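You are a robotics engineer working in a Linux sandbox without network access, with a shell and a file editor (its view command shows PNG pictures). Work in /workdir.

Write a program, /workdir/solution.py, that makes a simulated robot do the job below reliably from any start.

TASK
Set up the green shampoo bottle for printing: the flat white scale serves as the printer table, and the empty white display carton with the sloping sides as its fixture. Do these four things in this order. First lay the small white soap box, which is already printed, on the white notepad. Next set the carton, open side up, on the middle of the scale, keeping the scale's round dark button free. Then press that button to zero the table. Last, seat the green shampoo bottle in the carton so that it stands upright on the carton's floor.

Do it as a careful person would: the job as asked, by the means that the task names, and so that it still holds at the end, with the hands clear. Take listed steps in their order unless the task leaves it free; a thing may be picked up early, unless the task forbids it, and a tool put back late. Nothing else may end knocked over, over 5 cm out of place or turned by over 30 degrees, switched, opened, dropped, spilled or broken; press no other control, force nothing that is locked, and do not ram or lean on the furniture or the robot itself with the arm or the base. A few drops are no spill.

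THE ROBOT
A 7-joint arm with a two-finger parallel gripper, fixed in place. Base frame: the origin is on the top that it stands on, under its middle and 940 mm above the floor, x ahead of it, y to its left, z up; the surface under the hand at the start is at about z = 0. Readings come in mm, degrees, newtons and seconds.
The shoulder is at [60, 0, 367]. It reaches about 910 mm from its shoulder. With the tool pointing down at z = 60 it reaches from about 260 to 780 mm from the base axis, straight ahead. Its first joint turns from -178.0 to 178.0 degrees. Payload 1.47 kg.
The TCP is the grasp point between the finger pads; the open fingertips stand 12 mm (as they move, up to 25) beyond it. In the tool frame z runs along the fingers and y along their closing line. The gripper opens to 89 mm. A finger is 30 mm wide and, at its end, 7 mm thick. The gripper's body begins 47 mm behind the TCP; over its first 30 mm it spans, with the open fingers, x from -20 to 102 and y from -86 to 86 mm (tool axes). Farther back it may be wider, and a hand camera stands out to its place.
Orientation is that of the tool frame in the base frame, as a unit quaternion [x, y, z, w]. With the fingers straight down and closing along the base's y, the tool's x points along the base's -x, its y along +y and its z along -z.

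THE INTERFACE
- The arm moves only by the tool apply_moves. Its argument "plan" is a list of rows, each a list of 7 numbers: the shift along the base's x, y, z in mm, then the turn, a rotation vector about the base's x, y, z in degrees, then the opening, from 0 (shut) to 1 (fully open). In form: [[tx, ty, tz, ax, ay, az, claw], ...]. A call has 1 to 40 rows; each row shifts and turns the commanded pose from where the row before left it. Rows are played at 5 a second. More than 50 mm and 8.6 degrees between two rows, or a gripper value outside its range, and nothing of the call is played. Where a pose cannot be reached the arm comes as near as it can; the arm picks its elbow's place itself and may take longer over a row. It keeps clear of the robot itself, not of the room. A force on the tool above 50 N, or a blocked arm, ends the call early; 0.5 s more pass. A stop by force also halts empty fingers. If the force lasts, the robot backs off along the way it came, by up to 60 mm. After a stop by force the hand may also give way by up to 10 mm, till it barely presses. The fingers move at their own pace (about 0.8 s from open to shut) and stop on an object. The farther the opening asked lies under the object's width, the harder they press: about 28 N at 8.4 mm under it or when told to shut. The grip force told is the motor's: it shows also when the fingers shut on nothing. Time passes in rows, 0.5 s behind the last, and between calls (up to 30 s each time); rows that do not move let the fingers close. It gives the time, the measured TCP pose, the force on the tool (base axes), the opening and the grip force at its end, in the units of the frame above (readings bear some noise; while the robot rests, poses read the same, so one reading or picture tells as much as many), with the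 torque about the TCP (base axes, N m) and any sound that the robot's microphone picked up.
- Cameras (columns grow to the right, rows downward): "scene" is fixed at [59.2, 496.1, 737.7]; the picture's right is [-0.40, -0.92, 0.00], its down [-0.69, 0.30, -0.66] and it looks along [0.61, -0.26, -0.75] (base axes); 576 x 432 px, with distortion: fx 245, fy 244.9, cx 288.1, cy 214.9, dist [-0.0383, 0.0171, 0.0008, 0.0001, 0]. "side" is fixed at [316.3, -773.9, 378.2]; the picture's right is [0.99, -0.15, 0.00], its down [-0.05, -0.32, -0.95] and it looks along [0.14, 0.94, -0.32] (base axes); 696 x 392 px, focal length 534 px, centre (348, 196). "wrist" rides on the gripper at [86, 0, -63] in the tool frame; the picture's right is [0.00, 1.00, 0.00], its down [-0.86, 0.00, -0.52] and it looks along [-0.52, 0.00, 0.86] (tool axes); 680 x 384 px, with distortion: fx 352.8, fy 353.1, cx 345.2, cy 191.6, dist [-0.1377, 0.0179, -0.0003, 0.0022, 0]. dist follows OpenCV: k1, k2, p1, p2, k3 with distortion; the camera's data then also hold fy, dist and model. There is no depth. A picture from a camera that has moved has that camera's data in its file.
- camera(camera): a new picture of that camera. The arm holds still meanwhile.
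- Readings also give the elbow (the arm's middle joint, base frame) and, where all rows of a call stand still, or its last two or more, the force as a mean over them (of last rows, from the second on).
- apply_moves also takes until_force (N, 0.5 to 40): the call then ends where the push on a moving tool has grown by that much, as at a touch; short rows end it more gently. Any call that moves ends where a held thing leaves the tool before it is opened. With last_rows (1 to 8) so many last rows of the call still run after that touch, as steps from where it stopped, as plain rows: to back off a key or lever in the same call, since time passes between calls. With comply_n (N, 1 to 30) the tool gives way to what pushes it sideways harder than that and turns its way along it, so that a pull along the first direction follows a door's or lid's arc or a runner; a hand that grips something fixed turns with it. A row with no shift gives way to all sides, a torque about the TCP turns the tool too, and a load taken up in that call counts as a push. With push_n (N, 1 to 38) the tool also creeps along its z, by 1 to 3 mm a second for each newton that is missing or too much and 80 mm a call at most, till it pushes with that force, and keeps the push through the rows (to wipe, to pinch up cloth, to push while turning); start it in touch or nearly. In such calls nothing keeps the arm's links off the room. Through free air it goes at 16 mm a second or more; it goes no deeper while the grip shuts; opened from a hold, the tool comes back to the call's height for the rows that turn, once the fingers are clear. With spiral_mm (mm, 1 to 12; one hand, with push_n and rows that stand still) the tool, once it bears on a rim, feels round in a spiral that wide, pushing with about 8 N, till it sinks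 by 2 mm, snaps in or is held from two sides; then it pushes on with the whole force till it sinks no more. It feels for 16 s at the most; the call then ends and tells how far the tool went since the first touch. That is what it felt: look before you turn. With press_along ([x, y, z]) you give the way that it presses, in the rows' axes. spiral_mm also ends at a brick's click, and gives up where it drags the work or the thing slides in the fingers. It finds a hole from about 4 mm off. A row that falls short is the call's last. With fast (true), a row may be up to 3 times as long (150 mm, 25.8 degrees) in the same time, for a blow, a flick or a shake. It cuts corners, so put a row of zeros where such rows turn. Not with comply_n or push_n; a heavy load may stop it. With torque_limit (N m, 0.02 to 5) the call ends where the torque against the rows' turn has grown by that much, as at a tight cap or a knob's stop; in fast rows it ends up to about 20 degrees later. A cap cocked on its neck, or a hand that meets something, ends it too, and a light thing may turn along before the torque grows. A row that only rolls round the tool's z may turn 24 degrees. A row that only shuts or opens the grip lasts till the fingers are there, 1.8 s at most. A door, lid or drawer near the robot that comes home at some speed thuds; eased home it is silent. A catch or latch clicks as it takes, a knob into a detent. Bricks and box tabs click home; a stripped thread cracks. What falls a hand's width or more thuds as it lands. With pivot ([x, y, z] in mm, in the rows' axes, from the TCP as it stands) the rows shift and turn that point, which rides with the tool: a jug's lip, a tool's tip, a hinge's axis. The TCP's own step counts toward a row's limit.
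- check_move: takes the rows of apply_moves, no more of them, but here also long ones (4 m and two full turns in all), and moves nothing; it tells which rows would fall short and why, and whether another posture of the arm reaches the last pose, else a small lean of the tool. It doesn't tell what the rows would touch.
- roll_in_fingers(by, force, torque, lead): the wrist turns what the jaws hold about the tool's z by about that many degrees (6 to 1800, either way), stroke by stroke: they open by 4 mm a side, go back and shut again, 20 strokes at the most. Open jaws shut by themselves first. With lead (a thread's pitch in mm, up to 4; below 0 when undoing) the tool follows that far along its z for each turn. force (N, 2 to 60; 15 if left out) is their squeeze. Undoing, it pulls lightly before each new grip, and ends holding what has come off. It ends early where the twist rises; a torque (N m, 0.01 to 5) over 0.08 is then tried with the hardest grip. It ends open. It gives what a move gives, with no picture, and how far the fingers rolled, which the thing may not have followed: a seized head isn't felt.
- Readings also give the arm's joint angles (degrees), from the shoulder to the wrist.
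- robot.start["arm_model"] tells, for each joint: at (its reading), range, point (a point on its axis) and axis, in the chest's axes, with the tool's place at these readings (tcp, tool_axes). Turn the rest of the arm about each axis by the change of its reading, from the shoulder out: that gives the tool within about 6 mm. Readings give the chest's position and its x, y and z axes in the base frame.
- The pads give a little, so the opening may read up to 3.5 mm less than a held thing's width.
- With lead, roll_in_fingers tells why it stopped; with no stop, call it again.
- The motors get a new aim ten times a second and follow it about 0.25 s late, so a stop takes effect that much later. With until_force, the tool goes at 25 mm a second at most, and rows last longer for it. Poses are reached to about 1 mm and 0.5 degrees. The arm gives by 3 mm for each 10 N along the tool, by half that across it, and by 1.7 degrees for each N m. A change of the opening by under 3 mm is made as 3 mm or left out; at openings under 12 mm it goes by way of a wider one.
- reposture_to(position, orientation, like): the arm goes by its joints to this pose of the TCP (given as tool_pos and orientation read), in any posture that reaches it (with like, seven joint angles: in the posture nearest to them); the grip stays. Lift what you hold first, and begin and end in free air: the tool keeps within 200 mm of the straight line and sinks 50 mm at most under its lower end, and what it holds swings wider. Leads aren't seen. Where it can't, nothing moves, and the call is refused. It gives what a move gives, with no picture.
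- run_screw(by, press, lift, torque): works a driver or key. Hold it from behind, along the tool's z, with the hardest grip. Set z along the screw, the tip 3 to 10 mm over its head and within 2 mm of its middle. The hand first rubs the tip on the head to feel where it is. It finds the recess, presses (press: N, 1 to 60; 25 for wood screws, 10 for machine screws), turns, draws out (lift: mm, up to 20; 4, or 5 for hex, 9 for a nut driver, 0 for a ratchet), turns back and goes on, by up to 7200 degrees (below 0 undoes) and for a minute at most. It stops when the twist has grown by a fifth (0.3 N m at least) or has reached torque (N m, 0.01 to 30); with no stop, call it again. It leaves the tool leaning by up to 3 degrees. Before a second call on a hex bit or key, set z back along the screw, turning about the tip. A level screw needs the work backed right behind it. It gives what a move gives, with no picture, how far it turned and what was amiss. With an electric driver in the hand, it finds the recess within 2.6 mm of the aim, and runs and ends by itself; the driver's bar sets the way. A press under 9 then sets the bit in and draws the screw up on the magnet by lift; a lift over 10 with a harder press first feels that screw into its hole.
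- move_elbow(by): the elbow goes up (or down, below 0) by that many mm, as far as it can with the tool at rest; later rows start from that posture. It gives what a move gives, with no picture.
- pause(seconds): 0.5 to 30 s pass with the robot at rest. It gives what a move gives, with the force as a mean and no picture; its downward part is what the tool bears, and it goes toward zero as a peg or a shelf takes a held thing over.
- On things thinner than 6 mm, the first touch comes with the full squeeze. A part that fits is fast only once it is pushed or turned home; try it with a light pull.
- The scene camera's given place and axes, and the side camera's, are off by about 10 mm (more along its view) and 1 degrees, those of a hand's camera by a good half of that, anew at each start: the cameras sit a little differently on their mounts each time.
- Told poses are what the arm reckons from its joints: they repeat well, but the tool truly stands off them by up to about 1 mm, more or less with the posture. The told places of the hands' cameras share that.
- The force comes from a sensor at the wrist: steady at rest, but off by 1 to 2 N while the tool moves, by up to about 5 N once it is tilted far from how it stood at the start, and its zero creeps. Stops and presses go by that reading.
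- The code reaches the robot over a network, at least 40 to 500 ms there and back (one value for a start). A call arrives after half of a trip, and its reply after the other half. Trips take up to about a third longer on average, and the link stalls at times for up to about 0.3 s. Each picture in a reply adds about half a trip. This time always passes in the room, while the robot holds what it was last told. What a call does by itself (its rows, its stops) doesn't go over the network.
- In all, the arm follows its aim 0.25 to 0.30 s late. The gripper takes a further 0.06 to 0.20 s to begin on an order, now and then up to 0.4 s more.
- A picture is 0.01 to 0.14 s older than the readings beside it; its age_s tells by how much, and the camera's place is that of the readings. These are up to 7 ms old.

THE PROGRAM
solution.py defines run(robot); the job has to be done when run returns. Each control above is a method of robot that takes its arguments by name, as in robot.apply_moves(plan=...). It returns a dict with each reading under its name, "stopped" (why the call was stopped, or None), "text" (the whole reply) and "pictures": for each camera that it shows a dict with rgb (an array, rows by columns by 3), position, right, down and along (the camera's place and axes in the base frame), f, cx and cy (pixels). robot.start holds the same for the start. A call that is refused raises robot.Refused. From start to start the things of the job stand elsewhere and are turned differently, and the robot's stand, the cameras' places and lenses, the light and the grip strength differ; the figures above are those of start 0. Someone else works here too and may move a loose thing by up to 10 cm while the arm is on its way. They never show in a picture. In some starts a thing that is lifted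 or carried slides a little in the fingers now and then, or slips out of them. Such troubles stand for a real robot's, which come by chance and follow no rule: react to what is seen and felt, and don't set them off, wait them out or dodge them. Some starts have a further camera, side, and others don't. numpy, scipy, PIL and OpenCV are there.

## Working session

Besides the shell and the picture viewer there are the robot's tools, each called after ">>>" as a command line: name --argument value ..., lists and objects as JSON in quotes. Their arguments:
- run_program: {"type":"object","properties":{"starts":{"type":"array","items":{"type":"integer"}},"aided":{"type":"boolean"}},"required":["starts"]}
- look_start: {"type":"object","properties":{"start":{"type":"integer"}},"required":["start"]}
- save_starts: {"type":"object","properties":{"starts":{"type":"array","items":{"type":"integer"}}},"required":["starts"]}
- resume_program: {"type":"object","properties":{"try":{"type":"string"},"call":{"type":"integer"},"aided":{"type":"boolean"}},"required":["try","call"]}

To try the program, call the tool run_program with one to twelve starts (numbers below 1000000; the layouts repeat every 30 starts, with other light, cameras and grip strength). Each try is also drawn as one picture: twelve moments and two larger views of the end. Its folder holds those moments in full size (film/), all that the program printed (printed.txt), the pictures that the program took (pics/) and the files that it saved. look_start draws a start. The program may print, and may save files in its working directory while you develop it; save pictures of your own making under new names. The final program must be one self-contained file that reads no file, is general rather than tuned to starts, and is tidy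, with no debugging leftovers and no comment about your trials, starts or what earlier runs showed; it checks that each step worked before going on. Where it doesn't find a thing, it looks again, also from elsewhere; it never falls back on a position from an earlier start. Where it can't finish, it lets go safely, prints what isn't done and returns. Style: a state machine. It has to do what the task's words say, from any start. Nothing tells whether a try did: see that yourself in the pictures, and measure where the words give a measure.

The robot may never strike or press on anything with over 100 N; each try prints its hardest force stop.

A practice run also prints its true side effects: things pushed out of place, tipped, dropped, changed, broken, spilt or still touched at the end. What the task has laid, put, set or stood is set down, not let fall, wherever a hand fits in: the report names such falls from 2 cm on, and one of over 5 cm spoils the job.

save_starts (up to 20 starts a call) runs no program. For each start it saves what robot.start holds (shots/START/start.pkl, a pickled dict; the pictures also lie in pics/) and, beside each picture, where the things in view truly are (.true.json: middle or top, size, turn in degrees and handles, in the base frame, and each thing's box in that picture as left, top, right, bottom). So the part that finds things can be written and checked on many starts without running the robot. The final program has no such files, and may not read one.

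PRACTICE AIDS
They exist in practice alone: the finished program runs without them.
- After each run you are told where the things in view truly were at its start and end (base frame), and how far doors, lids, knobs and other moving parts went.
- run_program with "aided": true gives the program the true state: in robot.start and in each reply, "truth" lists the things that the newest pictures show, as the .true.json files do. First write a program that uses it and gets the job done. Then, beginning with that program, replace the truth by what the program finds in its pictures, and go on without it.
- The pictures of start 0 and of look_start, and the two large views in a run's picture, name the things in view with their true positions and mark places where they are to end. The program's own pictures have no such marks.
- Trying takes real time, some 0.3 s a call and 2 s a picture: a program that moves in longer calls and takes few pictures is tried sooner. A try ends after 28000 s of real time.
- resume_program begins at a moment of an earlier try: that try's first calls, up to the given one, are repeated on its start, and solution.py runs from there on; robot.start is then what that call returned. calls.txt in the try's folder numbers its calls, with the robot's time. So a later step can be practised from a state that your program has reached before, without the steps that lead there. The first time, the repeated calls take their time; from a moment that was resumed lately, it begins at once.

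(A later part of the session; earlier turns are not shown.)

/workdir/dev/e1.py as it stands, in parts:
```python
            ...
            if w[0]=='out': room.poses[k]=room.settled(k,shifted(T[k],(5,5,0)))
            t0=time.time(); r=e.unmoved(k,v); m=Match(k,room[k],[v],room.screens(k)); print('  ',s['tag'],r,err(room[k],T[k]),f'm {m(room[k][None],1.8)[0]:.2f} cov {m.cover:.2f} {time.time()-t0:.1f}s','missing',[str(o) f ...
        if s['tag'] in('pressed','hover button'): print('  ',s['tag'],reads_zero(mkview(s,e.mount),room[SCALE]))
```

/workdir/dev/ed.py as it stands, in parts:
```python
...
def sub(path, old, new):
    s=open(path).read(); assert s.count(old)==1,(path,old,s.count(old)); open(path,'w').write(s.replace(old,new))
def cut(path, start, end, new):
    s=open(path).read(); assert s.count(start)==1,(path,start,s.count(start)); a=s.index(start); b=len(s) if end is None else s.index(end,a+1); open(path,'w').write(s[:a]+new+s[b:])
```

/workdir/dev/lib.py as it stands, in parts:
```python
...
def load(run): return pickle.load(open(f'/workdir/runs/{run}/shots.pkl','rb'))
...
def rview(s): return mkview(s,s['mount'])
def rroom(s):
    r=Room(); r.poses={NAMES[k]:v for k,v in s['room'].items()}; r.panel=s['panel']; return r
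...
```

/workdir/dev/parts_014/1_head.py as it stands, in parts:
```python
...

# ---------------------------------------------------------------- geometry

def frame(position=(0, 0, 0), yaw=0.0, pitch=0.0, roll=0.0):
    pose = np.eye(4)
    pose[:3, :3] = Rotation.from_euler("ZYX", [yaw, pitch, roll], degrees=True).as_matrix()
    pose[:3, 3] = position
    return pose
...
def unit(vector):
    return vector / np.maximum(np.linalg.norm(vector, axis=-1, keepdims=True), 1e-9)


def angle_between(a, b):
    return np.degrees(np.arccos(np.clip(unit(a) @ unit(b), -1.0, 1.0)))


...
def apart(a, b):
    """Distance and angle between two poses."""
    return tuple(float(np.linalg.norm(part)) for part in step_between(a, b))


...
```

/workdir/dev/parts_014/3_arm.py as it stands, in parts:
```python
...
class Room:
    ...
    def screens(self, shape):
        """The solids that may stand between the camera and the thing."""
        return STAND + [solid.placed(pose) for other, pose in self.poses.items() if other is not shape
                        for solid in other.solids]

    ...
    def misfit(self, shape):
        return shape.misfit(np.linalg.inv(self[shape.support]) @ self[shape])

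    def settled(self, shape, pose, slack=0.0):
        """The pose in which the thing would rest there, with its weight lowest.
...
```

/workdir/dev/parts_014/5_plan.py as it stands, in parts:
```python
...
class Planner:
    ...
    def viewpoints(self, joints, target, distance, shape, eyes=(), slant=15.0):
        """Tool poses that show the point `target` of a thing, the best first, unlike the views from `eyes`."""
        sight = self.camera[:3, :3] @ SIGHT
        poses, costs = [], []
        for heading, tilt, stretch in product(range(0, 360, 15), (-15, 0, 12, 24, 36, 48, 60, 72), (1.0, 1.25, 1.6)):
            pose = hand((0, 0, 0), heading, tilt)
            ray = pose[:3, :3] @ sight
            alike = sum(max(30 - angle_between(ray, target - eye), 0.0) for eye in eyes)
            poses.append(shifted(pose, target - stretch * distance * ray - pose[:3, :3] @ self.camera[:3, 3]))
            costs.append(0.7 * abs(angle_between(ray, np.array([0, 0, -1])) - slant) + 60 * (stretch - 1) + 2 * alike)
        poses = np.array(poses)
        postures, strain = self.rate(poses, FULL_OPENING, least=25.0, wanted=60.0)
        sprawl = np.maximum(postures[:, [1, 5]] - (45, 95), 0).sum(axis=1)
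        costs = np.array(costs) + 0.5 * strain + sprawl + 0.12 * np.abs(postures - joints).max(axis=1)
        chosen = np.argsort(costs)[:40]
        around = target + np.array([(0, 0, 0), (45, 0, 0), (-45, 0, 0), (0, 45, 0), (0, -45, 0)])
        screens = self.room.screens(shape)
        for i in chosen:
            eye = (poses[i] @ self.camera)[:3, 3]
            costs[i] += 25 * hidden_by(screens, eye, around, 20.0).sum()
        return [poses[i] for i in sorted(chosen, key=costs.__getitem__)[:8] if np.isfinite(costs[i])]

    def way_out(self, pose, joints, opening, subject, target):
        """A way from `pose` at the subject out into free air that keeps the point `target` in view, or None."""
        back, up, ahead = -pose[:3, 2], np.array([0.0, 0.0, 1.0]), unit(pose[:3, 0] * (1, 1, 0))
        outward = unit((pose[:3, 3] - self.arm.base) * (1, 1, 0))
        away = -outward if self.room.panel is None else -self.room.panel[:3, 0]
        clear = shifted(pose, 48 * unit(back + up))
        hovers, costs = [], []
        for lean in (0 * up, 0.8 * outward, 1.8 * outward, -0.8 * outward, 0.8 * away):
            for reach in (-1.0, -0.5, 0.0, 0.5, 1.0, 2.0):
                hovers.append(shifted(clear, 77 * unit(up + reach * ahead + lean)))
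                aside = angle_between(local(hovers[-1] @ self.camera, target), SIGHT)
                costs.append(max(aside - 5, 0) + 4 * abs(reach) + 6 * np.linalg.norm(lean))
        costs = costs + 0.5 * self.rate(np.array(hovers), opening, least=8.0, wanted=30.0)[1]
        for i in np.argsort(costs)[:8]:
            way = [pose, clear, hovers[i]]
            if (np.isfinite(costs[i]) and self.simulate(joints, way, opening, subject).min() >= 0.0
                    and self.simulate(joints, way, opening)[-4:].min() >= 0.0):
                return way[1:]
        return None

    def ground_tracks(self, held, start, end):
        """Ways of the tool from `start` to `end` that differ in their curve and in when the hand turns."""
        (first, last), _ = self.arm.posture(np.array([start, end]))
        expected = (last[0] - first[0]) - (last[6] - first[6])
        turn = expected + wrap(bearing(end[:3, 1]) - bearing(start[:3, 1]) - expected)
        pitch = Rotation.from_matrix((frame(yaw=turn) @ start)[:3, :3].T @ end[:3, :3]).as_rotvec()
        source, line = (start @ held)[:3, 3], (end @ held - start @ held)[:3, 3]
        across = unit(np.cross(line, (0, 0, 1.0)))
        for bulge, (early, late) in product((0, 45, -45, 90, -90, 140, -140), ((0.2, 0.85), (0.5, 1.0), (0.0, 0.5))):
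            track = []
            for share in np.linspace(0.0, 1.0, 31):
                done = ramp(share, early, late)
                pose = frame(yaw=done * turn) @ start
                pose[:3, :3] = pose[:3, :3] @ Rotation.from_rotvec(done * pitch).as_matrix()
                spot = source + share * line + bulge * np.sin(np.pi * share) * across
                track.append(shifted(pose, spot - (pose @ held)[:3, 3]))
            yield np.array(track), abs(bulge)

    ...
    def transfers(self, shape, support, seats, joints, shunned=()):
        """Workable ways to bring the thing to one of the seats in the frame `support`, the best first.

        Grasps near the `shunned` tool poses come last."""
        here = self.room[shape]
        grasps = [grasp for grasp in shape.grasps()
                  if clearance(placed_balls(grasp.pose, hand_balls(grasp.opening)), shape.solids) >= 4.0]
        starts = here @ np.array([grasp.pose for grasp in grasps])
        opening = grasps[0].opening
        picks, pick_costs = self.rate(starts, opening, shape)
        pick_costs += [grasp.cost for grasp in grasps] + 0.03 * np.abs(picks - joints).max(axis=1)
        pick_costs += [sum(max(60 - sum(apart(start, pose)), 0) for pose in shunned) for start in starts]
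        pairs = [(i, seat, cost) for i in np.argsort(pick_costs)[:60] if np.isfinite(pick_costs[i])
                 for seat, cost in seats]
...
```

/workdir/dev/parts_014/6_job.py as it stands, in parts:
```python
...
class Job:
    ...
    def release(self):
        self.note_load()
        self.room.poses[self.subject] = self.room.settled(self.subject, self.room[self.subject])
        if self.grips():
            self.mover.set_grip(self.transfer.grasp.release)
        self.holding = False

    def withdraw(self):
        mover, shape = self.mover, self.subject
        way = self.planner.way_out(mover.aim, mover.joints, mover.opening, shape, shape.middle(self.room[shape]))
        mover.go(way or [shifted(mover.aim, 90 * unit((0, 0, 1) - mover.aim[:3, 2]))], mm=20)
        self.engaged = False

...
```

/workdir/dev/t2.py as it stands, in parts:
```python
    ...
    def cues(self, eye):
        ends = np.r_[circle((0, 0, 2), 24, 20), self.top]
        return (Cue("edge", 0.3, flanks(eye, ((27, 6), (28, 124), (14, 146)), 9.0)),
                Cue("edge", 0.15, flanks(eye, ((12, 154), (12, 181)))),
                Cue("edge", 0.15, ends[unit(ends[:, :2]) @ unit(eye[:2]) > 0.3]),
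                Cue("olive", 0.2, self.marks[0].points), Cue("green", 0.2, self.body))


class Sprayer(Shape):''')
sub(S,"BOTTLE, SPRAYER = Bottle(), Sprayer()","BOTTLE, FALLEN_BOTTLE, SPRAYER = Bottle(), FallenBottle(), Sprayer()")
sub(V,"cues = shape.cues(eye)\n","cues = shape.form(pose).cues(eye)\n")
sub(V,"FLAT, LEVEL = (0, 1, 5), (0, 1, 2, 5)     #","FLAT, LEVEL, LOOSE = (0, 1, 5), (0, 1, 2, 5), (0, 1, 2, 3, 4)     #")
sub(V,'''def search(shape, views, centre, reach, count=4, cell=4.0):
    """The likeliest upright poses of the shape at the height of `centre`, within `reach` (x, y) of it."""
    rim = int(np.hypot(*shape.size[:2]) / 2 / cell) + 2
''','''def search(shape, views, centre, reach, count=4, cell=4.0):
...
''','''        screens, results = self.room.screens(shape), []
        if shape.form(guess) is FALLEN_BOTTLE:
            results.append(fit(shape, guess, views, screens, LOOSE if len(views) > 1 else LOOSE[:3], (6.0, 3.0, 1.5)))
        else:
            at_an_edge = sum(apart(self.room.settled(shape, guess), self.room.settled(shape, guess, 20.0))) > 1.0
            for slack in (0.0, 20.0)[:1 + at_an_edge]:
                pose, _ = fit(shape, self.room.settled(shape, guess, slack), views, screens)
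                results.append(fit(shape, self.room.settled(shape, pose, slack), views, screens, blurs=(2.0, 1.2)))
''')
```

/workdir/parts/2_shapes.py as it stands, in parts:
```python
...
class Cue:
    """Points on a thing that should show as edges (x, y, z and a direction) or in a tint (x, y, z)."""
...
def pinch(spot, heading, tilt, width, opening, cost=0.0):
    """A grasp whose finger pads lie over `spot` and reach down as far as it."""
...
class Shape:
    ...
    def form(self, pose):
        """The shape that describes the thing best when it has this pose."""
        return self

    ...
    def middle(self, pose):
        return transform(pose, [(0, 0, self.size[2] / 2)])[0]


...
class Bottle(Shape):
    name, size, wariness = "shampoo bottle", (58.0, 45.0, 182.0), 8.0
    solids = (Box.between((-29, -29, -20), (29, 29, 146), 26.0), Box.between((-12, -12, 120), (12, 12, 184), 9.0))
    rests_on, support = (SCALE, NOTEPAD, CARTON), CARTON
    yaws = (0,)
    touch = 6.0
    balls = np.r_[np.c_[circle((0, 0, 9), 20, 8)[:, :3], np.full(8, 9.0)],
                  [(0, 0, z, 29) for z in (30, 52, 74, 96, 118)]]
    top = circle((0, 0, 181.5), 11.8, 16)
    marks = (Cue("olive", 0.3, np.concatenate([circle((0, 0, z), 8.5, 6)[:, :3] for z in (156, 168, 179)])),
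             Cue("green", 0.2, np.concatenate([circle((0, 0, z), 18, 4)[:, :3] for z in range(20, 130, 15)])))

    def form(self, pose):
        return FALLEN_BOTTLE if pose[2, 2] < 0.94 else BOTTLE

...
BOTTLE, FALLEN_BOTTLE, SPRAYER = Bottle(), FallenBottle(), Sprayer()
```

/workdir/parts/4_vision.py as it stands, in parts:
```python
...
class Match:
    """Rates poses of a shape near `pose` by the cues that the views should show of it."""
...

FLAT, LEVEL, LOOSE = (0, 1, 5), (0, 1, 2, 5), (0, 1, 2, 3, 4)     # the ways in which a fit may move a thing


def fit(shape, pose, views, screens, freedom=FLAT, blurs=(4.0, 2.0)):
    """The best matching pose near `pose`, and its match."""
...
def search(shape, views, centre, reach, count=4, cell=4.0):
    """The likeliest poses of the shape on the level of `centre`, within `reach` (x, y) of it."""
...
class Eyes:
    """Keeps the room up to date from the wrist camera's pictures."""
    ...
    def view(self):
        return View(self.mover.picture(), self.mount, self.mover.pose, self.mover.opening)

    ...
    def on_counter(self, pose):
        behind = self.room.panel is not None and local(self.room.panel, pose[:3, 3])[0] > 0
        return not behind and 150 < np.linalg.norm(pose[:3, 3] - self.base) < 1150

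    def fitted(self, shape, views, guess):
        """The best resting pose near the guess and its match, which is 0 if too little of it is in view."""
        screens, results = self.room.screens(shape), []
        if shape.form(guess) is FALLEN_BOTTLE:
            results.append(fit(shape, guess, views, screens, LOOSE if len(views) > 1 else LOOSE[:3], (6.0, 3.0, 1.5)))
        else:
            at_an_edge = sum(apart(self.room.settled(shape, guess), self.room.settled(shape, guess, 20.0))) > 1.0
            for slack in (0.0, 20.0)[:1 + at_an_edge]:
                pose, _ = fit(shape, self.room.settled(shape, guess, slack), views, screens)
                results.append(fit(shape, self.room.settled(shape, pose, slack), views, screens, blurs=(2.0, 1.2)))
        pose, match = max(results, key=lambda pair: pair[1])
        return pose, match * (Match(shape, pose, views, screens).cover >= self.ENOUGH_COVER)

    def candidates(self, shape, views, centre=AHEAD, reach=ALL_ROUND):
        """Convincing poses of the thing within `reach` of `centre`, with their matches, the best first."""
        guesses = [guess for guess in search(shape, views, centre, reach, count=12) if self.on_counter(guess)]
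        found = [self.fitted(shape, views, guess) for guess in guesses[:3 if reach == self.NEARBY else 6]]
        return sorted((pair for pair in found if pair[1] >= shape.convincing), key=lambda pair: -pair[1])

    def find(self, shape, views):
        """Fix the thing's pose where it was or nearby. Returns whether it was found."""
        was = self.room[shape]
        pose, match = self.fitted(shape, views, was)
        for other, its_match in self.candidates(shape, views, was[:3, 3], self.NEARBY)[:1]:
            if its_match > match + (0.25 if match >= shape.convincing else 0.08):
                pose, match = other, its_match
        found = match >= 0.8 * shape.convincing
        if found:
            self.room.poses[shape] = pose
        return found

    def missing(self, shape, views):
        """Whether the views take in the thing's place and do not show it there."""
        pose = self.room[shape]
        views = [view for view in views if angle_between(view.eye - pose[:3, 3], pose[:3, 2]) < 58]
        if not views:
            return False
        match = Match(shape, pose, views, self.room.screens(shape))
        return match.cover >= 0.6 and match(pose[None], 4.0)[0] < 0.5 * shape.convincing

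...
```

```bash
cd /workdir && cat dev/build.sh dev/fault.sh dev/wrap.py dev/faults.py dev/ed.py dev/lib.py; ls runs | tail -30; ls runs/014_start68; tail -30 runs/014_start68/printed.txt
```

```text
cd /workdir; cat parts/[1-6]_*.py > solution.py; [ "$1" = dev ] && cat dev/wrap.py >> solution.py; python -m py_compile solution.py; wc -l solution.py
cd /workdir; bash dev/build.sh dev; python - "$1" <<'P'
import pickle,sys
exec(open('dev/p1.py').read().split('if __name__')[0])
T={s:[round(float(x)) for x in (*world(s)[1][NOTEPAD][:3,3],*world(s)[1][SCALE][:3,3])] for s in range(20)}
open('solution.py','a').write(f'\nTOOLS={T}\nFAULTS={sys.argv[1]}\n'+open('dev/faults.py').read())
P
python -m py_compile solution.py


# ======== dev wrapper
import pickle, time, traceback
TRUE={'kitchen scale':SCALE,'returns pad':NOTEPAD,'soap box':SOAP,'display carton':CARTON,'shampoo bottle':BOTTLE,'spray bottle':SPRAYER}
class D: shots=[]; raw={}; state=''; f=None; job=None; rob=None; moved={}
def L(*a):
    t=D.job.mover.reading['time'] if D.job else 0
    D.f.write(f'{t:6.1f} '+' '.join(str(x) for x in a).replace("the force on the tool changed by as much as was asked; the commanded pose now lies on the row's line, as far along as the tool got",'touch')+'\n'); D.f.flush()
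def note(truth):
    for t in truth or []:
        if t['name'] in TRUE and 'centre' in t:
            sh=TRUE[t['name']]; old=D.raw.get(sh); D.raw[sh]=t
            if old and (np.abs(np.subtract(old['centre'],t['centre'])).max()>3): L('   [truth]',sh,old['centre'],old.get('yaw'),'->',t['centre'],t.get('yaw'),'tilt',t.get('tilt'))
def verr(sh,p):
    t=D.raw.get(sh)
    if not t: return ''
    return f"err {(sh.middle(p)-t['centre']).round().astype(int)} {'' if sh is BOTTLE or 'yaw' not in t else round(wrap(bearing(p[:3,0])-t['yaw']))}"
def _picture(self):
    r=self.robot.camera(camera='wrist'); note(r.get('truth')); p=dict(r['pictures']['wrist'])
    D.shots.append(dict(tag=f'{D.state} {D.job.subject or ""}',pic=p,truth=r.get('truth'),known={str(k):v for k,v in D.raw.items()},room={str(k):v for k,v in D.job.room.poses.items()},mount=D.job.eyes.mount,panel=D.job.room.panel,read={k:v for k,v in self.reading.items() if k not in('pictures','truth')}))
    return p
Mover.picture=_picture
def patch(cls,name,after):
    f=getattr(cls,name)
    def g(self,*a,**k):
        r=f(self,*a,**k); after(self,r,*a,**k); return r
    setattr(cls,name,g)
def _find(self,r,sh,views):
    p=self.room[sh]; m=Match(sh,p,views,self.room.screens(sh))
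    L(f'   find {sh} #{len(D.shots)-1} n{len(views)} {r} m {m(p[None],1.8)[0]:.2f} cov {m.cover:.2f} at',p[:3,3].round().astype(int),verr(sh,p))
patch(Eyes,'find',_find)
patch(Eyes,'candidates',lambda s,r,sh,views,*a: len(views)>3 and L(f'   cands {sh}',[(p[:3,3].round().astype(int).tolist(),round(m,2)) for p,m in r][:3],verr(sh,r[0][0]) if r else ''))
patch(Eyes,'align',lambda s,r,views,g: L('   align',r,s.mount[:3,3].round(1),Rotation.from_matrix(s.mount[:3,:3]).as_rotvec(degrees=True).round(2),verr(SCALE,s.room[SCALE]) if r else ''))
patch(Eyes,'take_stock',lambda s,r,views: L('   panel',None if s.room.panel is None or SCALE not in s.room else (local(s.room.panel,s.room[SCALE][:3,3])[0].round(),round(wrap(bearing(s.room.panel[:3,0])-bearing(s.room[SCALE][:3,0])),1))))
patch(Mover,'follow',lambda s,r,poses,**k: r and L('   stop:','touch' if 'changed by as much' in r else r[:140],'dz',(s.pose[2,3]-poses[-1][2,3]).round(1),'F',s.reading['wrist_force'],'open',s.reading['opening']))
patch(Mover,'set_grip',lambda s,r,o: L('   grip',o,'->',s.reading['opening']))
patch(Mover,'take_posture',lambda s,r,j: L('   reposture',s.joints.round()))
patch(Mover,'raise_elbow',lambda s,r: L('   elbow',s.joints.round()))
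def _allows(s,r,way):
    g=D.job.transfer.grasp; L('   way',r,[round((p@np.linalg.inv(g.pose))[2,3]) for p in way[::3]],'grasp',g.pose[:3,3].round(),'tilt',round(np.degrees(np.arcsin(g.pose[2,0]))),'J',s.joints.round())
patch(Mover,'allows',_allows)
def _state(name):
    f=getattr(Job,name)
    def g(self):
        D.state=name
        if name!='choose': L(name.upper(),self.subject or '')
        try: return f(self)
        except Exception as e: L('!! SETBACK',type(e).__name__,e); raise
    setattr(Job,name,g)
for _s in State:
    if _s is not State.END: _state(_s.name.lower())
def run(robot):
    _rp=robot.reposture_to
    def rp(**k):
        try: return _rp(**k)
        except robot.Refused as e: L('   refused reposture',str(e)[:150],D.job.mover.joints.round(),np.round(k['like'])); raise
    try: robot.reposture_to=rp
    except Exception: pass
    D.f=open('dev.txt','w'); note(robot.start.get('truth')); t0=time.process_time()
    try:
        D.job=Job(robot); D.job.run()
    except Exception: L(traceback.format_exc()); raise
    finally:
        L('END done',[str(s) for s in D.job.done],'cpu',round(time.process_time()-t0),'pics',len(D.shots),'setbacks',D.job.setbacks)
        pickle.dump(D.shots,open('shots.pkl','wb'))

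# ---- fault injection (dev only)
def layout(robot):
    p=np.array(D.raw[NOTEPAD]['centre']+D.raw[SCALE]['centre']); return min(TOOLS,key=lambda k:np.linalg.norm(p-TOOLS[k]))
_carry=Job.carry
def carry(self):
    f=FAULTS.get(layout(self.mover.robot),{}); key=self.subject.name[:4]
    if not f.get(key): return _carry(self)
    share=f[key].pop(0); D.state='carry'; L('CARRY (fault)',self.subject,share)
    shape,mover=self.subject,self.mover
    way=next(filter(mover.allows,self.planner.carry_ways(shape,self.transfer.grasp,mover.aim,mover.joints,self.at_seat())))
    self.trail+=way; mover.go(way[:1],mm=12)
    way=resample(way,20,5); held=np.linalg.inv(self.transfer.grasp.pose)
    if share>1:   # distance of the load from its seat
        k=int(np.argmin([abs(np.linalg.norm(((p@held)-(way[-1]@held))[:2,3])-share) for p in way]))
    else: k=int(share*len(way))
    part=list(way[:k+2]); rows=mover._rows(part)
    for r in rows[-3:]: r[6]=(self.transfer.grasp.width+12)/89
    mover.reading=mover.robot.apply_moves(plan=rows[:40]); mover.aim=mover.pose; mover.grip=mover.opening
    L('   dropped at',(way[min(k,len(way)-1)]@held)[:3,3].round())
    raise Setback('injected drop')
Job.carry=carry
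_review=Job.review
def review(self):
    f=FAULTS.get(layout(self.mover.robot),{})
    if f.pop('redo',0): self.done-={CARTON}; self.placed.discard(CARTON); L('REVIEW (fault) redo carton'); return State.CHOOSE
    return _review(self)
Job.review=review
H,S,A,V,P,J=['/workdir/parts/'+n for n in ('1_head.py','2_shapes.py','3_arm.py','4_vision.py','5_plan.py','6_job.py')]
def sub(path, old, new):
    s=open(path).read(); assert s.count(old)==1,(path,old,s.count(old)); open(path,'w').write(s.replace(old,new))
def cut(path, start, end, new):
    s=open(path).read(); assert s.count(start)==1,(path,start,s.count(start)); a=s.index(start); b=len(s) if end is None else s.index(end,a+1); open(path,'w').write(s[:a]+new+s[b:])
import sys,pickle,time,glob,os
exec(''.join(open('/workdir/parts/'+n).read() for n in ('1_head.py','2_shapes.py','3_arm.py','4_vision.py','5_plan.py')))
np.set_printoptions(precision=2,suppress=True,linewidth=220)
NAMES={'scale':SCALE,'notepad':NOTEPAD,'soap box':SOAP,'carton':CARTON,'shampoo bottle':BOTTLE,'spray bottle':SPRAYER}
def load(run): return pickle.load(open(f'/workdir/runs/{run}/shots.pkl','rb'))
def tpose(t): return frame((*t['centre'][:2],t['foot_top_z'][0]),t['yaw'])
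def tool(s):
    p=frame(s['read']['tool_pos']); p[:3,:3]=Rotation.from_quat(s['read']['orientation']).as_matrix(); return p
def mkview(s,mount=np.eye(4)): return View(s['pic'],mount,tool(s),float(np.clip(s['read']['opening'],0,89)))
def known(s): return {NAMES[k]:tpose(t) for k,t in s['known'].items() if k in NAMES and 'yaw' in t and 'foot_top_z' in t}
def err(p,t,sym=360):
    d=p[:3,3]-t[:3,3]; a=(bearing(p[:3,0])-bearing(t[:3,0])+sym/2)%sym-sym/2
    return f'd {d.round(1)} yaw {a:5.1f} tilt {np.degrees(np.arccos(min(p[2,2],1))):.1f}'
def draw(v,items,gain=1.4):
    im=np.clip(255*(v.rgb/255*gain)**.75,0,255).astype(np.uint8)[...,::-1].copy(); im[v.clear==0]//=2
    for sh,p,col in items:
        eye=local(p,v.eye)
        for c in sh.cues(eye):
            h=sh.hidden(eye,c.points[:,:3])
            if h.all(): continue
            for u in v.project(transform(p,c.points[~h,:3])):
                if np.abs(u).max()<3000: cv2.circle(im,(int(u[0]*16),int(u[1]*16)),14,col,-1,cv2.LINE_AA,4)
    return im
def mosaic(ims,cols,w,out='/workdir/dev/m1.png'):
    ims=[cv2.resize(i,(w,int(w*i.shape[0]/i.shape[1])),interpolation=cv2.INTER_AREA) for i in ims]
    while len(ims)%cols: ims.append(ims[0]*0)
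    cv2.imwrite(out,np.vstack([np.hstack(ims[i:i+cols]) for i in range(0,len(ims),cols)]))
RUNS=['005_start0','006_start1','006_start3','006_start5','006_start6','006_start10']
def rview(s): return mkview(s,s['mount'])
def rroom(s):
    r=Room(); r.poses={NAMES[k]:v for k,v in s['room'].items()}; r.panel=s['panel']; return r
def show(items,cols=3,w=640,gain=1.3,raw=False):
    ims=[]; cache={}
    for run,i in items:
        if run not in cache: cache[run]=load(run)
        s=cache[run][i]; v=rview(s); K=known(s)
        im=draw(v,[] if raw else [(NAMES[k],p,(0,255,255)) for k,p in s['room'].items() if local(v.pose,p[:3,3])[2]>20],gain)
        cv2.putText(im,f'{run} #{i} {s["tag"]}',(5,20),0,.6,(0,255,0),1); ims.append(im)
    mosaic(ims,cols,w)
008_start12
008_start2
008_start4
008_start8
008_start9
009_start13
009_start14
009_start15
009_start2
009_start9
010_start13
010_start14
010_start15
010_start9
011_start0
011_start1
011_start3
011_start5
012_start16
012_start17
012_start18
012_start19
013_start32
013_start33
013_start37
013_start38
014_start62
014_start63
014_start67
014_start68
calls.txt
dev.txt
film
film.png
pics
printed.txt
shots.pkl
solution.py
CARRY: injected drop
CARRY: injected drop
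PLAN: the arm fell short
PLAN: the arm fell short
PLAN: the arm fell short
PLAN: the arm fell short
PLAN: the arm fell short
PLAN: the arm fell short
PLAN: the arm fell short
PLAN: the arm fell short
Not done: seat the shampoo bottle in the carton.
```

```bash
cd /workdir && cat dev/e3.py; cat dev/rep.py; cat dev/p1.py | head -60
```

```text
exec(open('/workdir/dev/lib.py').read())
import resource,cProfile,pstats
sh=load('008_start4'); room=Room(); e=Eyes(None,room,np.array([60.,0,0]))
print('rss',resource.getrusage(0).ru_maxrss//1024)
views=[mkview(s) for s in sh[:10]]
pr=cProfile.Profile(); pr.enable(); e.take_stock(views); pr.disable()
print('rss',resource.getrusage(0).ru_maxrss//1024,[len(v.images) for v in views],sum(i.nbytes for v in views for i in v.images.values())>>20, cv2.getNumThreads())
print(sorted(views[2].images))
pstats.Stats(pr).sort_stats('cumtime').print_stats(16)
import sys,re,glob
for d in sorted(sum([glob.glob(f'/workdir/runs/{a}*') for a in sys.argv[1:]],[])):
    try: ls=open(d+'/dev.txt').read().splitlines()
    except FileNotFoundError: print(d,'no log'); continue
    print('==',d.split('/')[-1]); mins={}; st=''; worst=0
    for l in ls:
        w=l.split()
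        if len(w)>1 and re.fullmatch('[A-Z_]+',w[1]): st=w[1]
        m=re.search(r'find (.*?) #(\d+) n(\d) (\w+) m ([-\d.]+) cov ([\d.]+).*?(?:err \[(.*?)\]\s*(-?\d*))?$',l)
        if m:
            e=max([abs(int(x)) for x in (m[7] or '0').split()][:2]); ok=m[4]=='True'
            if ok and m[3]=='2': mins[m[1]]=min(mins.get(m[1],9),float(m[5]))
            if ok and e<=6: worst=max(worst,e)
            if (ok and e>6) or (not ok and float(m[6])>.5): print(st[:5],l[:130])
        elif '[truth]' in l:
            t=l.split('tilt')[-1].strip()
            if st in('APPROACH','SURVEY','ZERO','REVIEW','GRASP') or t=='None' or int(t)>4: print(st[:5],l[:130])
        elif 'cands' in l:
            ms=re.findall(r'\], ([\d.]+)\)',l); e=re.search(r'err \[(.*?)\]',l)
            if not ms or (e and max(abs(int(x)) for x in e[1].split()[:2])>12) or (len(ms)>1 and float(ms[0])-float(ms[1])<.08) or st!='SURVEY': print(l[:170])
        elif 'panel' in l:
            if 'None' in l or abs(float(re.findall(r'-?[\d.]+(?=\))',l)[0])+416)>4: print(l)
        elif 'stop:' in l:
            dz=float(re.search(r'dz (\S+)',l)[1])
            if 'touch' not in l or st not in('SET_DOWN','ZERO') or (st=='SET_DOWN' and not 18<dz<36) or (st=='ZERO' and not 5<dz<9): print(st[:5],l[:190])
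        elif '!!' in l or 'END' in l or 'refused' in l or 'Traceback' in l or 'align False' in l or not re.match(r'\s*[\d.]+ ',l): print(l[:230])
    print('   min2',{k[:4]:v for k,v in mins.items()},'worst',worst)
exec(open('/workdir/dev/lib.py').read())
sys.path.insert(0,'/workdir/dev'); from tr import truth,R2
def world(s):
    d=pickle.load(open(f'/workdir/shots/{s}/start.pkl','rb')); th=truth(s); room=Room()
    sb=th['soap box']; room.poses[SCALE]=frame((*(np.array(sb['centre'][:2])-R2(sb['yaw'])@[0,18]),0),sb['yaw'])
    for n,sh in {'returns pad':NOTEPAD,'soap box':SOAP,'display carton':CARTON,'shampoo bottle':BOTTLE}.items(): room.poses[sh]=tpose(th[n])
    room.poses[SPRAYER]=room[SCALE]@frame((290,50,0),100); room.panel=room[SCALE]@frame((0,416,0),90)
    arm=Arm(d); p=frame(d['tool_pos']); p[:3,:3]=Rotation.from_quat(d['orientation']).as_matrix()
    return arm,room,Planner(arm,room,np.linalg.inv(p)@camera_pose(d['pictures']['wrist']))
def tilt(p): return round(np.degrees(np.arcsin(p[2,0])))
if __name__=='__main__':
  for s in eval(sys.argv[1]):
    arm,room,pl=world(s); q=arm.posture(hand((450,0,400),0,20)[None])[0][0]; o=f'{s:2d}'
    for sh in (SOAP,CARTON,BOTTLE):
        t0=time.time(); seats=sh.seats()
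        if sh is CARTON: seats=[(st,c+10*(room[SCALE]@st)[:3,1]@unit(room[BOTTLE][:3,3]-room[SCALE][:3,3])) for st,c in seats]
        tr=next(pl.transfers(sh,room[sh.support],seats,q),None)
        if tr is None: o+=f' | {sh} NONE {time.time()-t0:.0f}s'; continue
        st,en=room[sh]@tr.grasp.pose,room[sh.support]@tr.seat@tr.grasp.pose; (a,b),sp=arm.posture(np.array([st,en])); g=pl.gaps(np.array([st,en]),np.array([a,b]),tr.grasp.opening,sh)
        w=np.array(next(pl.carry_ways(sh,tr.grasp,st,a,en)))@np.linalg.inv(tr.grasp.pose)
        o+=f' | {sh.name[:4]} {time.time()-t0:.0f}s t{tilt(tr.grasp.pose)} gap{g.round()} sp{sp.round()} h{w[:,2,3].max():.0f}'
        if sh is SOAP: o+=f' m{SOAP.margin(tr.seat):.0f}'
        if sh is CARTON: o+=f' y{bearing(tr.seat[:3,0]):.0f}'
        room.poses[sh]=room[sh.support]@tr.seat
        wo=pl.way_out(en,b,tr.grasp.release,sh,sh.middle(room[sh]))
        if wo is None: o+=' NOWAYOUT'
        assert room.misfit(sh)<1,(sh,room.misfit(sh))
        assert apart(room.settled(sh,room[sh]),room[sh])[0]<.1
        if sh is CARTON:
            pr=next(pl.presses(q),None); o+=' press '+('NONE' if pr is None else str(tilt(pr[0])))
    print(o,flush=True)
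```

```bash
cd /workdir && for s in 62 63 67 68; do echo == $s; grep -n -E "dropped at|truth\] shampoo" runs/014_start$s/dev.txt | tail -4; grep -n "" runs/014_start$s/calls.txt | wc -l; done; grep -n -B3 -A12 "CARRY (fault) shampoo" runs/014_start62/dev.txt; sed -n 1,8p runs/014_start62/calls.txt; cat dev/tr.py
```

```text
== 62
28: 113.3    dropped at [390. 148.  43.]
92: 277.0    dropped at [569. 187.  71.]
96: 281.6    [truth] shampoo bottle [568.0, 355.0, 91.0] -1.0 -> [591.0, 84.0, 22.0] -9.0 tilt 90
294
== 63
97: 348.4    dropped at [519. 208.  88.]
101: 353.9    [truth] shampoo bottle [429.0, 489.0, 91.0] 23.0 -> [665.0, 248.0, 22.0] 107.0 tilt 90
299
== 67
108: 369.2    dropped at [502. 262.  71.]
112: 374.2    [truth] shampoo bottle [521.0, 528.0, 91.0] 84.0 -> [435.0, 274.0, 67.0] 78.0 tilt 76
179: 728.8    [truth] shampoo bottle [435.0, 274.0, 67.0] 78.0 -> [453.0, 277.0, 91.0] 79.0 tilt 75
186: 742.8    [truth] shampoo bottle [453.0, 277.0, 91.0] 79.0 -> [454.0, 278.0, 67.0] 79.0 tilt 75
325
== 68
31: 134.7    dropped at [ 355. -112.   34.]
98: 310.3    dropped at [580. 111.  89.]
102: 315.0    [truth] shampoo bottle [644.0, 425.0, 91.0] -26.0 -> [681.0, 6.0, 22.0] -173.0 tilt 90
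301
87- 266.7    find shampoo bottle #43 n1 True m 0.79 cov 1.00 at [568 355   0] err [0 0 0] 
88- 270.2 GRASP shampoo bottle
89- 271.8    grip 0.0 -> 23.6
90: 271.8 CARRY (fault) shampoo bottle 130
91- 271.8    way True [44, 44, 44, 44, 44, 53, 71, 71, 71, 53, 53] grasp [  0.  -0. 176.] tilt 0 J [ 27.  38.  11.  89.  -8.  54. 130.]
92- 277.0    dropped at [569. 187.  71.]
93- 277.0 RECOVER shampoo bottle
94- 279.3 PLAN shampoo bottle
95- 281.6    [truth] carton [448.0, 148.0, 66.0] 90.0 -> [397.0, 140.0, 66.0] 93.0 tilt 0
96- 281.6    [truth] shampoo bottle [568.0, 355.0, 91.0] -1.0 -> [591.0, 84.0, 22.0] -9.0 tilt 90
97- 281.6    find carton #44 n1 True m 0.40 cov 0.89 at [441 142  18] err [44  2  0] -2
98- 285.3    find carton #45 n2 True m 0.56 cov 1.00 at [395 141  18] err [-2  1  0] -1
99- 292.8    reposture [ 80.  -8.  -1. 130. -38.  90. 136.]
100- 292.8    find carton #46 n2 True m 0.60 cov 1.00 at [395 139  18] err [-2 -1  0] 0
101- 296.4    find shampoo bottle #47 n1 True m 0.45 cov 1.00 at [534 179  17] err [-22  95  80] 
102- 301.2    find shampoo bottle #48 n2 False m 0.24 cov 1.00 at [534 179  17] err [-22  95  80] 
1 2.3 s apply_moves
2 6.9 s apply_moves
3 7.0 s camera
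4 9.4 s apply_moves
5 9.5 s camera
6 12.2 s apply_moves
7 12.3 s camera
8 14.8 s apply_moves
import pickle, json, glob, sys, numpy as np
def truth(s):
    th={}
    for f in glob.glob(f'/workdir/shots/{s}/pics/*.true.json'):
        for t in json.load(open(f))['things']:
            th[t['name']+('' if 'centre' in t else ' top')]=t
    return th
def R2(a):
    a=np.radians(a);return np.array([[np.cos(a),-np.sin(a)],[np.sin(a),np.cos(a)]])
if __name__=='__main__':
  for s in range(20):
    d=pickle.load(open(f'shots/{s}/start.pkl','rb'))
    th=truth(s)
    sb=th['soap box']; yaw=sb['yaw']; c=np.array(sb['centre'][:2])-R2(yaw)@[0,18]
    f=lambda p: (R2(-yaw)@(np.array(p[:2])-c)).round()
    o=f'{s:2d} yaw {yaw:4.0f} base {f([0,0])} tool {f(d["tool_pos"])} z{d["tool_pos"][2]:.0f}'
    for n in ['display carton','shampoo bottle','returns pad']:
        t=th[n]; o+=f' | {n[:7]} {f(t["centre"])} {(t["yaw"]-yaw+180)%360-180:4.0f} r{np.hypot(*t["centre"][:2]):.0f}'
    o+=f' scale r{np.hypot(*c):.0f}'
    print(o)
  print(truth(0)['spray bottle'],truth(0)['sponge'])
```

```bash
cd /workdir && ls -t dev | head -20; python - <<'P'
exec(open('/workdir/dev/lib.py').read())
for s in (62,63,67,68):
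    sh=load(f'014_start{s}')
    print(s,len(sh),[(i,x['tag'][:9]) for i,x in enumerate(sh) if 'shampoo' in x['tag']][:14])
    print(sh[-1]['known']['shampoo bottle'])
P
```

```text
m1.png
t1.py
t2.py
parts_014
fault.sh
faults.py
p1.py
wrap.py
lib.py
e3.py
rep.py
e1.py
e2.py
o1.txt
o2.txt
build.sh
p2.py
ed.py
parts_bak1
v5.py
62 114 [(38, 'plan sham'), (39, 'plan sham'), (40, 'plan sham'), (41, 'plan sham'), (42, 'approach '), (43, 'approach '), (44, 'plan sham'), (45, 'plan sham'), (46, 'plan sham'), (47, 'plan sham'), (48, 'plan sham'), (49, 'plan sham'), (50, 'plan sham'), (51, 'plan sham')]
{'name': 'shampoo bottle', 'centre': [591.0, 84.0, 22.0], 'size': [58.0, 45.0, 182.0], 'yaw': -9.0, 'tilt': 90, 'foot_top_z': [-4.0, 48.0]}
63 114 [(38, 'plan sham'), (39, 'plan sham'), (40, 'plan sham'), (41, 'plan sham'), (42, 'approach '), (43, 'approach '), (44, 'plan sham'), (45, 'plan sham'), (46, 'plan sham'), (47, 'plan sham'), (48, 'plan sham'), (49, 'plan sham'), (50, 'plan sham'), (51, 'plan sham')]
{'name': 'shampoo bottle', 'centre': [665.0, 248.0, 22.0], 'size': [58.0, 45.0, 182.0], 'yaw': 107.0, 'tilt': 90, 'foot_top_z': [-4.0, 48.0]}
67 125 [(44, 'plan sham'), (45, 'plan sham'), (46, 'plan sham'), (47, 'plan sham'), (48, 'approach '), (49, 'approach '), (50, 'plan sham'), (51, 'plan sham'), (52, 'plan sham'), (53, 'plan sham'), (54, 'plan sham'), (55, 'plan sham'), (56, 'plan sham'), (57, 'plan sham')]
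{'name': 'shampoo bottle', 'centre': [454.0, 278.0, 67.0], 'size': [58.0, 45.0, 182.0], 'yaw': 79.0, 'tilt': 75, 'foot_top_z': [9.0, 125.0]}
68 108 [(38, 'plan sham'), (39, 'plan sham'), (40, 'plan sham'), (41, 'plan sham'), (42, 'approach '), (43, 'approach '), (44, 'plan sham'), (45, 'plan sham'), (46, 'plan sham'), (47, 'plan sham'), (48, 'plan sham'), (49, 'plan sham'), (50, 'plan sham'), (51, 'plan sham')]
{'name': 'shampoo bottle', 'centre': [681.0, 6.0, 22.0], 'size': [58.0, 45.0, 182.0], 'yaw': -173.0, 'tilt': 90, 'foot_top_z': [-4.0, 48.0]}
```

```bash
cd /workdir && python - <<'P'
import re,glob,numpy as np
n={'1':[], '2':[], 'c':[]}
for f in glob.glob('runs/0[01]*/dev.txt'):
    if f.split('/')[1][:3] not in('009','010','011','012','013','008'): continue
    for l in open(f):
        m=re.search(r'find shampoo bottle #(\d+) n(\d) (\w+) m ([-\d.]+) cov ([\d.]+).*err \[(.*?)\]',l)
        if m and max(abs(int(x)) for x in m[6].split()[:2])<8: n[m[2]].append((float(m[4]),float(m[5]),f.split('/')[1],m[1]))
        m=re.search(r'cands shampoo bottle \[(.*)\]',l)
        if m: n['c'].append((re.findall(r'\], ([\d.]+)\)',l),f.split('/')[1]))
for k in '12': print(k,len(n[k]),np.percentile([x[0] for x in n[k]],(5,25,50)),sorted(n[k])[:10])
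print(sorted(n['c'])[:30])
P
for s in 62 63 67 68; do t=$(grep "RECOVER shampoo" runs/014_start$s/dev.txt | head -1 | awk '{print $1}'); echo $s $t; awk -v t=$t '$2>t-3 && $2<t+6' runs/014_start$s/calls.txt; done
```

```text
1 90 [0.54 0.67 0.75] [(0.47, 1.0, '013_start37', '45'), (0.49, 1.0, '011_start3', '37'), (0.53, 1.0, '013_start38', '43'), (0.54, 1.0, '011_start0', '36'), (0.54, 1.0, '012_start16', '37'), (0.54, 1.0, '012_start19', '45'), (0.58, 1.0, '008_start11', '36'), (0.58, 1.0, '008_start4', '36'), (0.58, 1.0, '011_start1', '39'), (0.59, 1.0, '010_start13', '63')]
2 65 [0.592 0.63  0.68 ] [(0.55, 1.0, '011_start0', '40'), (0.57, 1.0, '010_start13', '64'), (0.57, 1.0, '012_start19', '46'), (0.59, 1.0, '012_start17', '40'), (0.6, 1.0, '011_start0', '44'), (0.6, 1.0, '011_start3', '44'), (0.6, 1.0, '012_start16', '40'), (0.6, 1.0, '013_start32', '40'), (0.6, 1.0, '013_start37', '46'), (0.61, 1.0, '008_start4', '40')]
[(['0.72'], '012_start19'), (['0.73'], '010_start15'), (['0.76'], '012_start17'), (['0.78'], '010_start9'), (['0.79'], '008_start12'), (['0.79'], '011_start0'), (['0.79'], '012_start16'), (['0.79'], '013_start32'), (['0.79'], '013_start37'), (['0.8'], '010_start13'), (['0.8'], '011_start1'), (['0.81'], '011_start3'), (['0.81', '0.47'], '008_start4'), (['0.82'], '010_start14'), (['0.83'], '008_start11'), (['0.83'], '011_start5'), (['0.83'], '012_start18'), (['0.84'], '008_start9'), (['0.84'], '009_start2'), (['0.84'], '013_start33'), (['0.84'], '013_start38'), (['0.85'], '008_start8')]
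62 277.0
122 274.2 s apply_moves
123 277.0 s apply_moves
124 279.3 s apply_moves
125 281.6 s apply_moves
126 281.6 s camera
63 348.4
128 348.4 s apply_moves
129 351.1 s apply_moves
130 353.9 s apply_moves
67 369.2
140 369.2 s apply_moves
141 372.0 s apply_moves
142 374.2 s apply_moves
143 374.6 s camera
68 310.3
128 310.3 s apply_moves
129 312.8 s apply_moves
130 315.0 s apply_moves
131 315.2 s camera
```

```bash
cd /workdir && python - <<'P'
exec(open('dev/ed.py').read())
sub(S,'''    yaws = (0,)
    touch = 6.0''','''    yaws = (0,)
    convincing = 0.5
    touch = 6.0''')
sub(S,'''                Cue("olive", 0.2, self.marks[0].points), Cue("green", 0.2, self.body))
''','''                Cue("olive", 0.2, self.marks[0].points), Cue("green", 0.2, self.body))

    def grasps(self):
        """By the cap, with the fingers coming from the side that lies uppermost."""
        return [pinch((-5, 0, 151), heading + skew, tilt, 24.0, 58.0, abs(skew) / 2) for skew in (0, -15, 15)
                for heading, tilt in ((180, -35), (180, -45), (180, -55), (180, -65), (0, 75), (0, 85))]

    def misfit(self, seat):
        return np.inf
''')
sub(A,'''        return shape.misfit(np.linalg.inv(self[shape.support]) @ self[shape])
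''','''        return shape.form(self[shape]).misfit(np.linalg.inv(self[shape.support]) @ self[shape])

    def fallen(self, shape):
        return shape.form(self[shape]) is not shape
''')
sub(V,'''FLAT, LEVEL, LOOSE = (0, 1, 5), (0, 1, 2, 5), (0, 1, 2, 3, 4)     # the ways in which a fit may move a thing
''','''# The ways in which a fit may move a thing: shifts along its own x, y, z and turns about them.
FLAT, LEVEL, LYING, LOOSE = (0, 1, 5), (0, 1, 2, 5), (1, 2, 3), (0, 1, 2, 3, 4)
''')
cut(V,'''        if shape.form(guess) is FALLEN_BOTTLE:''','''        pose, match = max(results''','''        if shape.form(guess) is FALLEN_BOTTLE:
            guess, match = fit(shape, guess, views, screens, LOOSE if len(views) > 1 else LYING, (6.0, 3.0, 1.5))
            results.append((guess, match * (shape.form(guess) is FALLEN_BOTTLE)))
        if shape.form(guess) is shape:
            at_an_edge = sum(apart(self.room.settled(shape, guess), self.room.settled(shape, guess, 20.0))) > 1.0
            for slack in (0.0, 20.0)[:1 + at_an_edge]:
                pose, _ = fit(shape, self.room.settled(shape, guess, slack), views, screens)
                results.append(fit(shape, self.room.settled(shape, pose, slack), views, screens, blurs=(2.0, 1.2)))
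''')
cut(V,'''        guesses = [guess for guess in search(shape, views, centre, reach, count=12)''','''    def find(self''','''        def sightings(form, centre):
            guesses = [guess for guess in search(form, views, centre, reach, count=12) if self.on_counter(guess)]
            found = [self.fitted(shape, views, guess) for guess in guesses[:3 if reach == self.NEARBY else 6]]
            return sorted((pair for pair in found if pair[1] >= shape.convincing), key=lambda pair: -pair[1])

        found = sightings(shape, centre)
        if not found and shape is BOTTLE and len(views) > 1:
            found = sightings(FALLEN_BOTTLE, centre * (1, 1, 0))
        return found

''')
sub(V,'angle_between(view.eye - pose[:3, 3], pose[:3, 2]) < 58]','angle_between(view.eye - pose[:3, 3], UP) < 58]')
sub(H,'''# ---------------------------------------------------------------- geometry

''','''# ---------------------------------------------------------------- geometry

UP = np.array([0.0, 0.0, 1.0])


''')
sub(P,'''        back, up, ahead = -pose[:3, 2], np.array([0.0, 0.0, 1.0]), unit(pose[:3, 0] * (1, 1, 0))''','''        back, ahead = -pose[:3, 2], unit(pose[:3, 0] * (1, 1, 0))''')
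sub(P,'unit(back + up))','unit(back + UP))')
sub(P,'(0 * up, 0.8','(0 * UP, 0.8')
sub(P,'unit(up + reach','unit(UP + reach')
sub(P,'angle_between(ray, np.array([0, 0, -1]))','angle_between(ray, -UP)')
sub(P,'np.cross(line, (0, 0, 1.0))','np.cross(line, UP)')
sub(P,'grasps = [grasp for grasp in shape.grasps()','grasps = [grasp for grasp in shape.form(here).grasps()')
sub(J,'''        self.room.poses[self.subject] = self.room.settled(self.subject, self.room[self.subject])
''','''        if not self.room.fallen(self.subject):
            self.room.poses[self.subject] = self.room.settled(self.subject, self.room[self.subject])
''')
sub(J,'unit((0, 0, 1) - mover.aim[:3, 2])','unit(UP - mover.aim[:3, 2])')
P
cat > dev/f1.py <<'P'
exec(open('/workdir/dev/lib.py').read())
for s,first in ((62,47),(63,47),(67,53),(68,47)):
    sh=load(f'014_start{s}'); t=sh[first+1]['known']['shampoo bottle']
    room=rroom(sh[first]); e=Eyes(None,room,np.array([60.,0,0]))
    print(s,[x['tag'][:4]+str(round(x['read']['tool_pos'][2])) for x in sh[first-1:first+16]], room[BOTTLE][:3,3])
    vs=[rview(x) for x in sh[first:first+4]]
    for k in (1,2,3,4):
        t0=time.time(); r=e.find(BOTTLE,vs[:k][-2:]); p=room[BOTTLE]
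        print('  ',k,r,BOTTLE.middle(p)-t['centre'],'tilt',round(np.degrees(np.arccos(p[2,2]))),t['tilt'],round(Match(BOTTLE,p,vs[:k][-2:],room.screens(BOTTLE))(p[None],1.8)[0],2),f'{time.time()-t0:.1f}s')
    idx=[i for i,x in enumerate(sh) if i>first and x['read']['tool_pos'][2]>690][:1]
    if idx:
        t0=time.time(); c=e.candidates(BOTTLE,[rview(x) for x in sh[idx[0]:idx[0]+10]])
        print('   sweep',idx,[((BOTTLE.middle(p)-t['centre']).round(),round(np.degrees(np.arccos(p[2,2]))),round(m,2)) for p,m in c],f'{time.time()-t0:.1f}s')
import resource; print(resource.getrusage(0).ru_maxrss//1024)
P
python dev/f1.py
```

```text
62 ['plan341', 'plan292', 'plan341', 'plan423', 'plan422', 'plan700', 'plan700', 'plan700', 'plan700', 'plan700', 'plan500', 'plan500', 'plan501', 'plan500', 'plan500', 'plan759', 'plan760'] [552.58 176.7   15.  ]
   1 False [-1.45 90.69 76.13] tilt 24 90 0.16 0.9s
   2 True [-1.56  0.53  0.39] tilt 90 90 0.69 3.9s
   3 True [-2.13  0.33  2.17] tilt 91 90 0.75 2.7s
   4 True [-2.13  0.33  2.55] tilt 90 90 0.69 2.8s
   sweep [51] [(array([-0., -2., -1.]), 88, 0.67)] 25.9s
63 ['plan272', 'plan350', 'plan432', 'plan432', 'plan699', 'plan699', 'plan700', 'plan700', 'plan700', 'plan500', 'plan500', 'plan500', 'plan500', 'plan500', 'plan760', 'plan760', 'plan760'] [505.92 195.54  21.  ]
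   1 False [-159.08  -52.46   90.  ] tilt 0 90 0.04 0.6s
   2 True [ 1.17 -0.56  2.66] tilt 91 90 0.64 2.1s
   3 True [ 1.37 -0.5   2.05] tilt 91 90 0.66 2.4s
   4 True [ 2.2  -1.27  5.65] tilt 93 90 0.72 2.9s
   sweep [50] [(array([ 4., -1.,  1.]), 90, 0.65)] 33.9s
67 ['plan285', 'plan351', 'plan388', 'plan400', 'plan700', 'plan700', 'plan699', 'plan700', 'plan700', 'plan500', 'plan500', 'plan500', 'plan500', 'plan500', 'plan760', 'plan760', 'plan760'] [470.63 264.08  21.  ]
   1 False [35.63 -9.92 45.  ] tilt 0 76 0.15 1.1s
   2 True [ 1.94  0.15 -2.34] tilt 75 76 0.66 3.6s
   3 True [ 1.19  0.14 -1.3 ] tilt 74 76 0.64 3.6s
   4 True [-0.37  0.81 -2.71] tilt 73 76 0.67 3.3s
   sweep [56] [(array([ 2., -0., -2.]), 74, 0.67)] 30.6s
68 ['plan308', 'plan328', 'plan367', 'plan269', 'plan700', 'plan700', 'plan700', 'plan700', 'plan700', 'plan500', 'plan500', 'plan500', 'plan500', 'plan500', 'plan760', 'plan760', 'plan760'] [689.42  59.52   0.  ]
   1 True [18.52 63.32 69.  ] tilt 0 90 0.52 0.7s
   2 True [ 2.28 -2.82  0.26] tilt 91 90 0.68 3.7s
   3 True [ 2.61 -2.39 -3.4 ] tilt 91 90 0.72 3.8s
   4 True [  6.88   0.88 -10.27] tilt 95 90 0.73 3.2s
   sweep [50] [(array([ 2., -2.,  0.]), 90, 0.66)] 26.2s
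432
```

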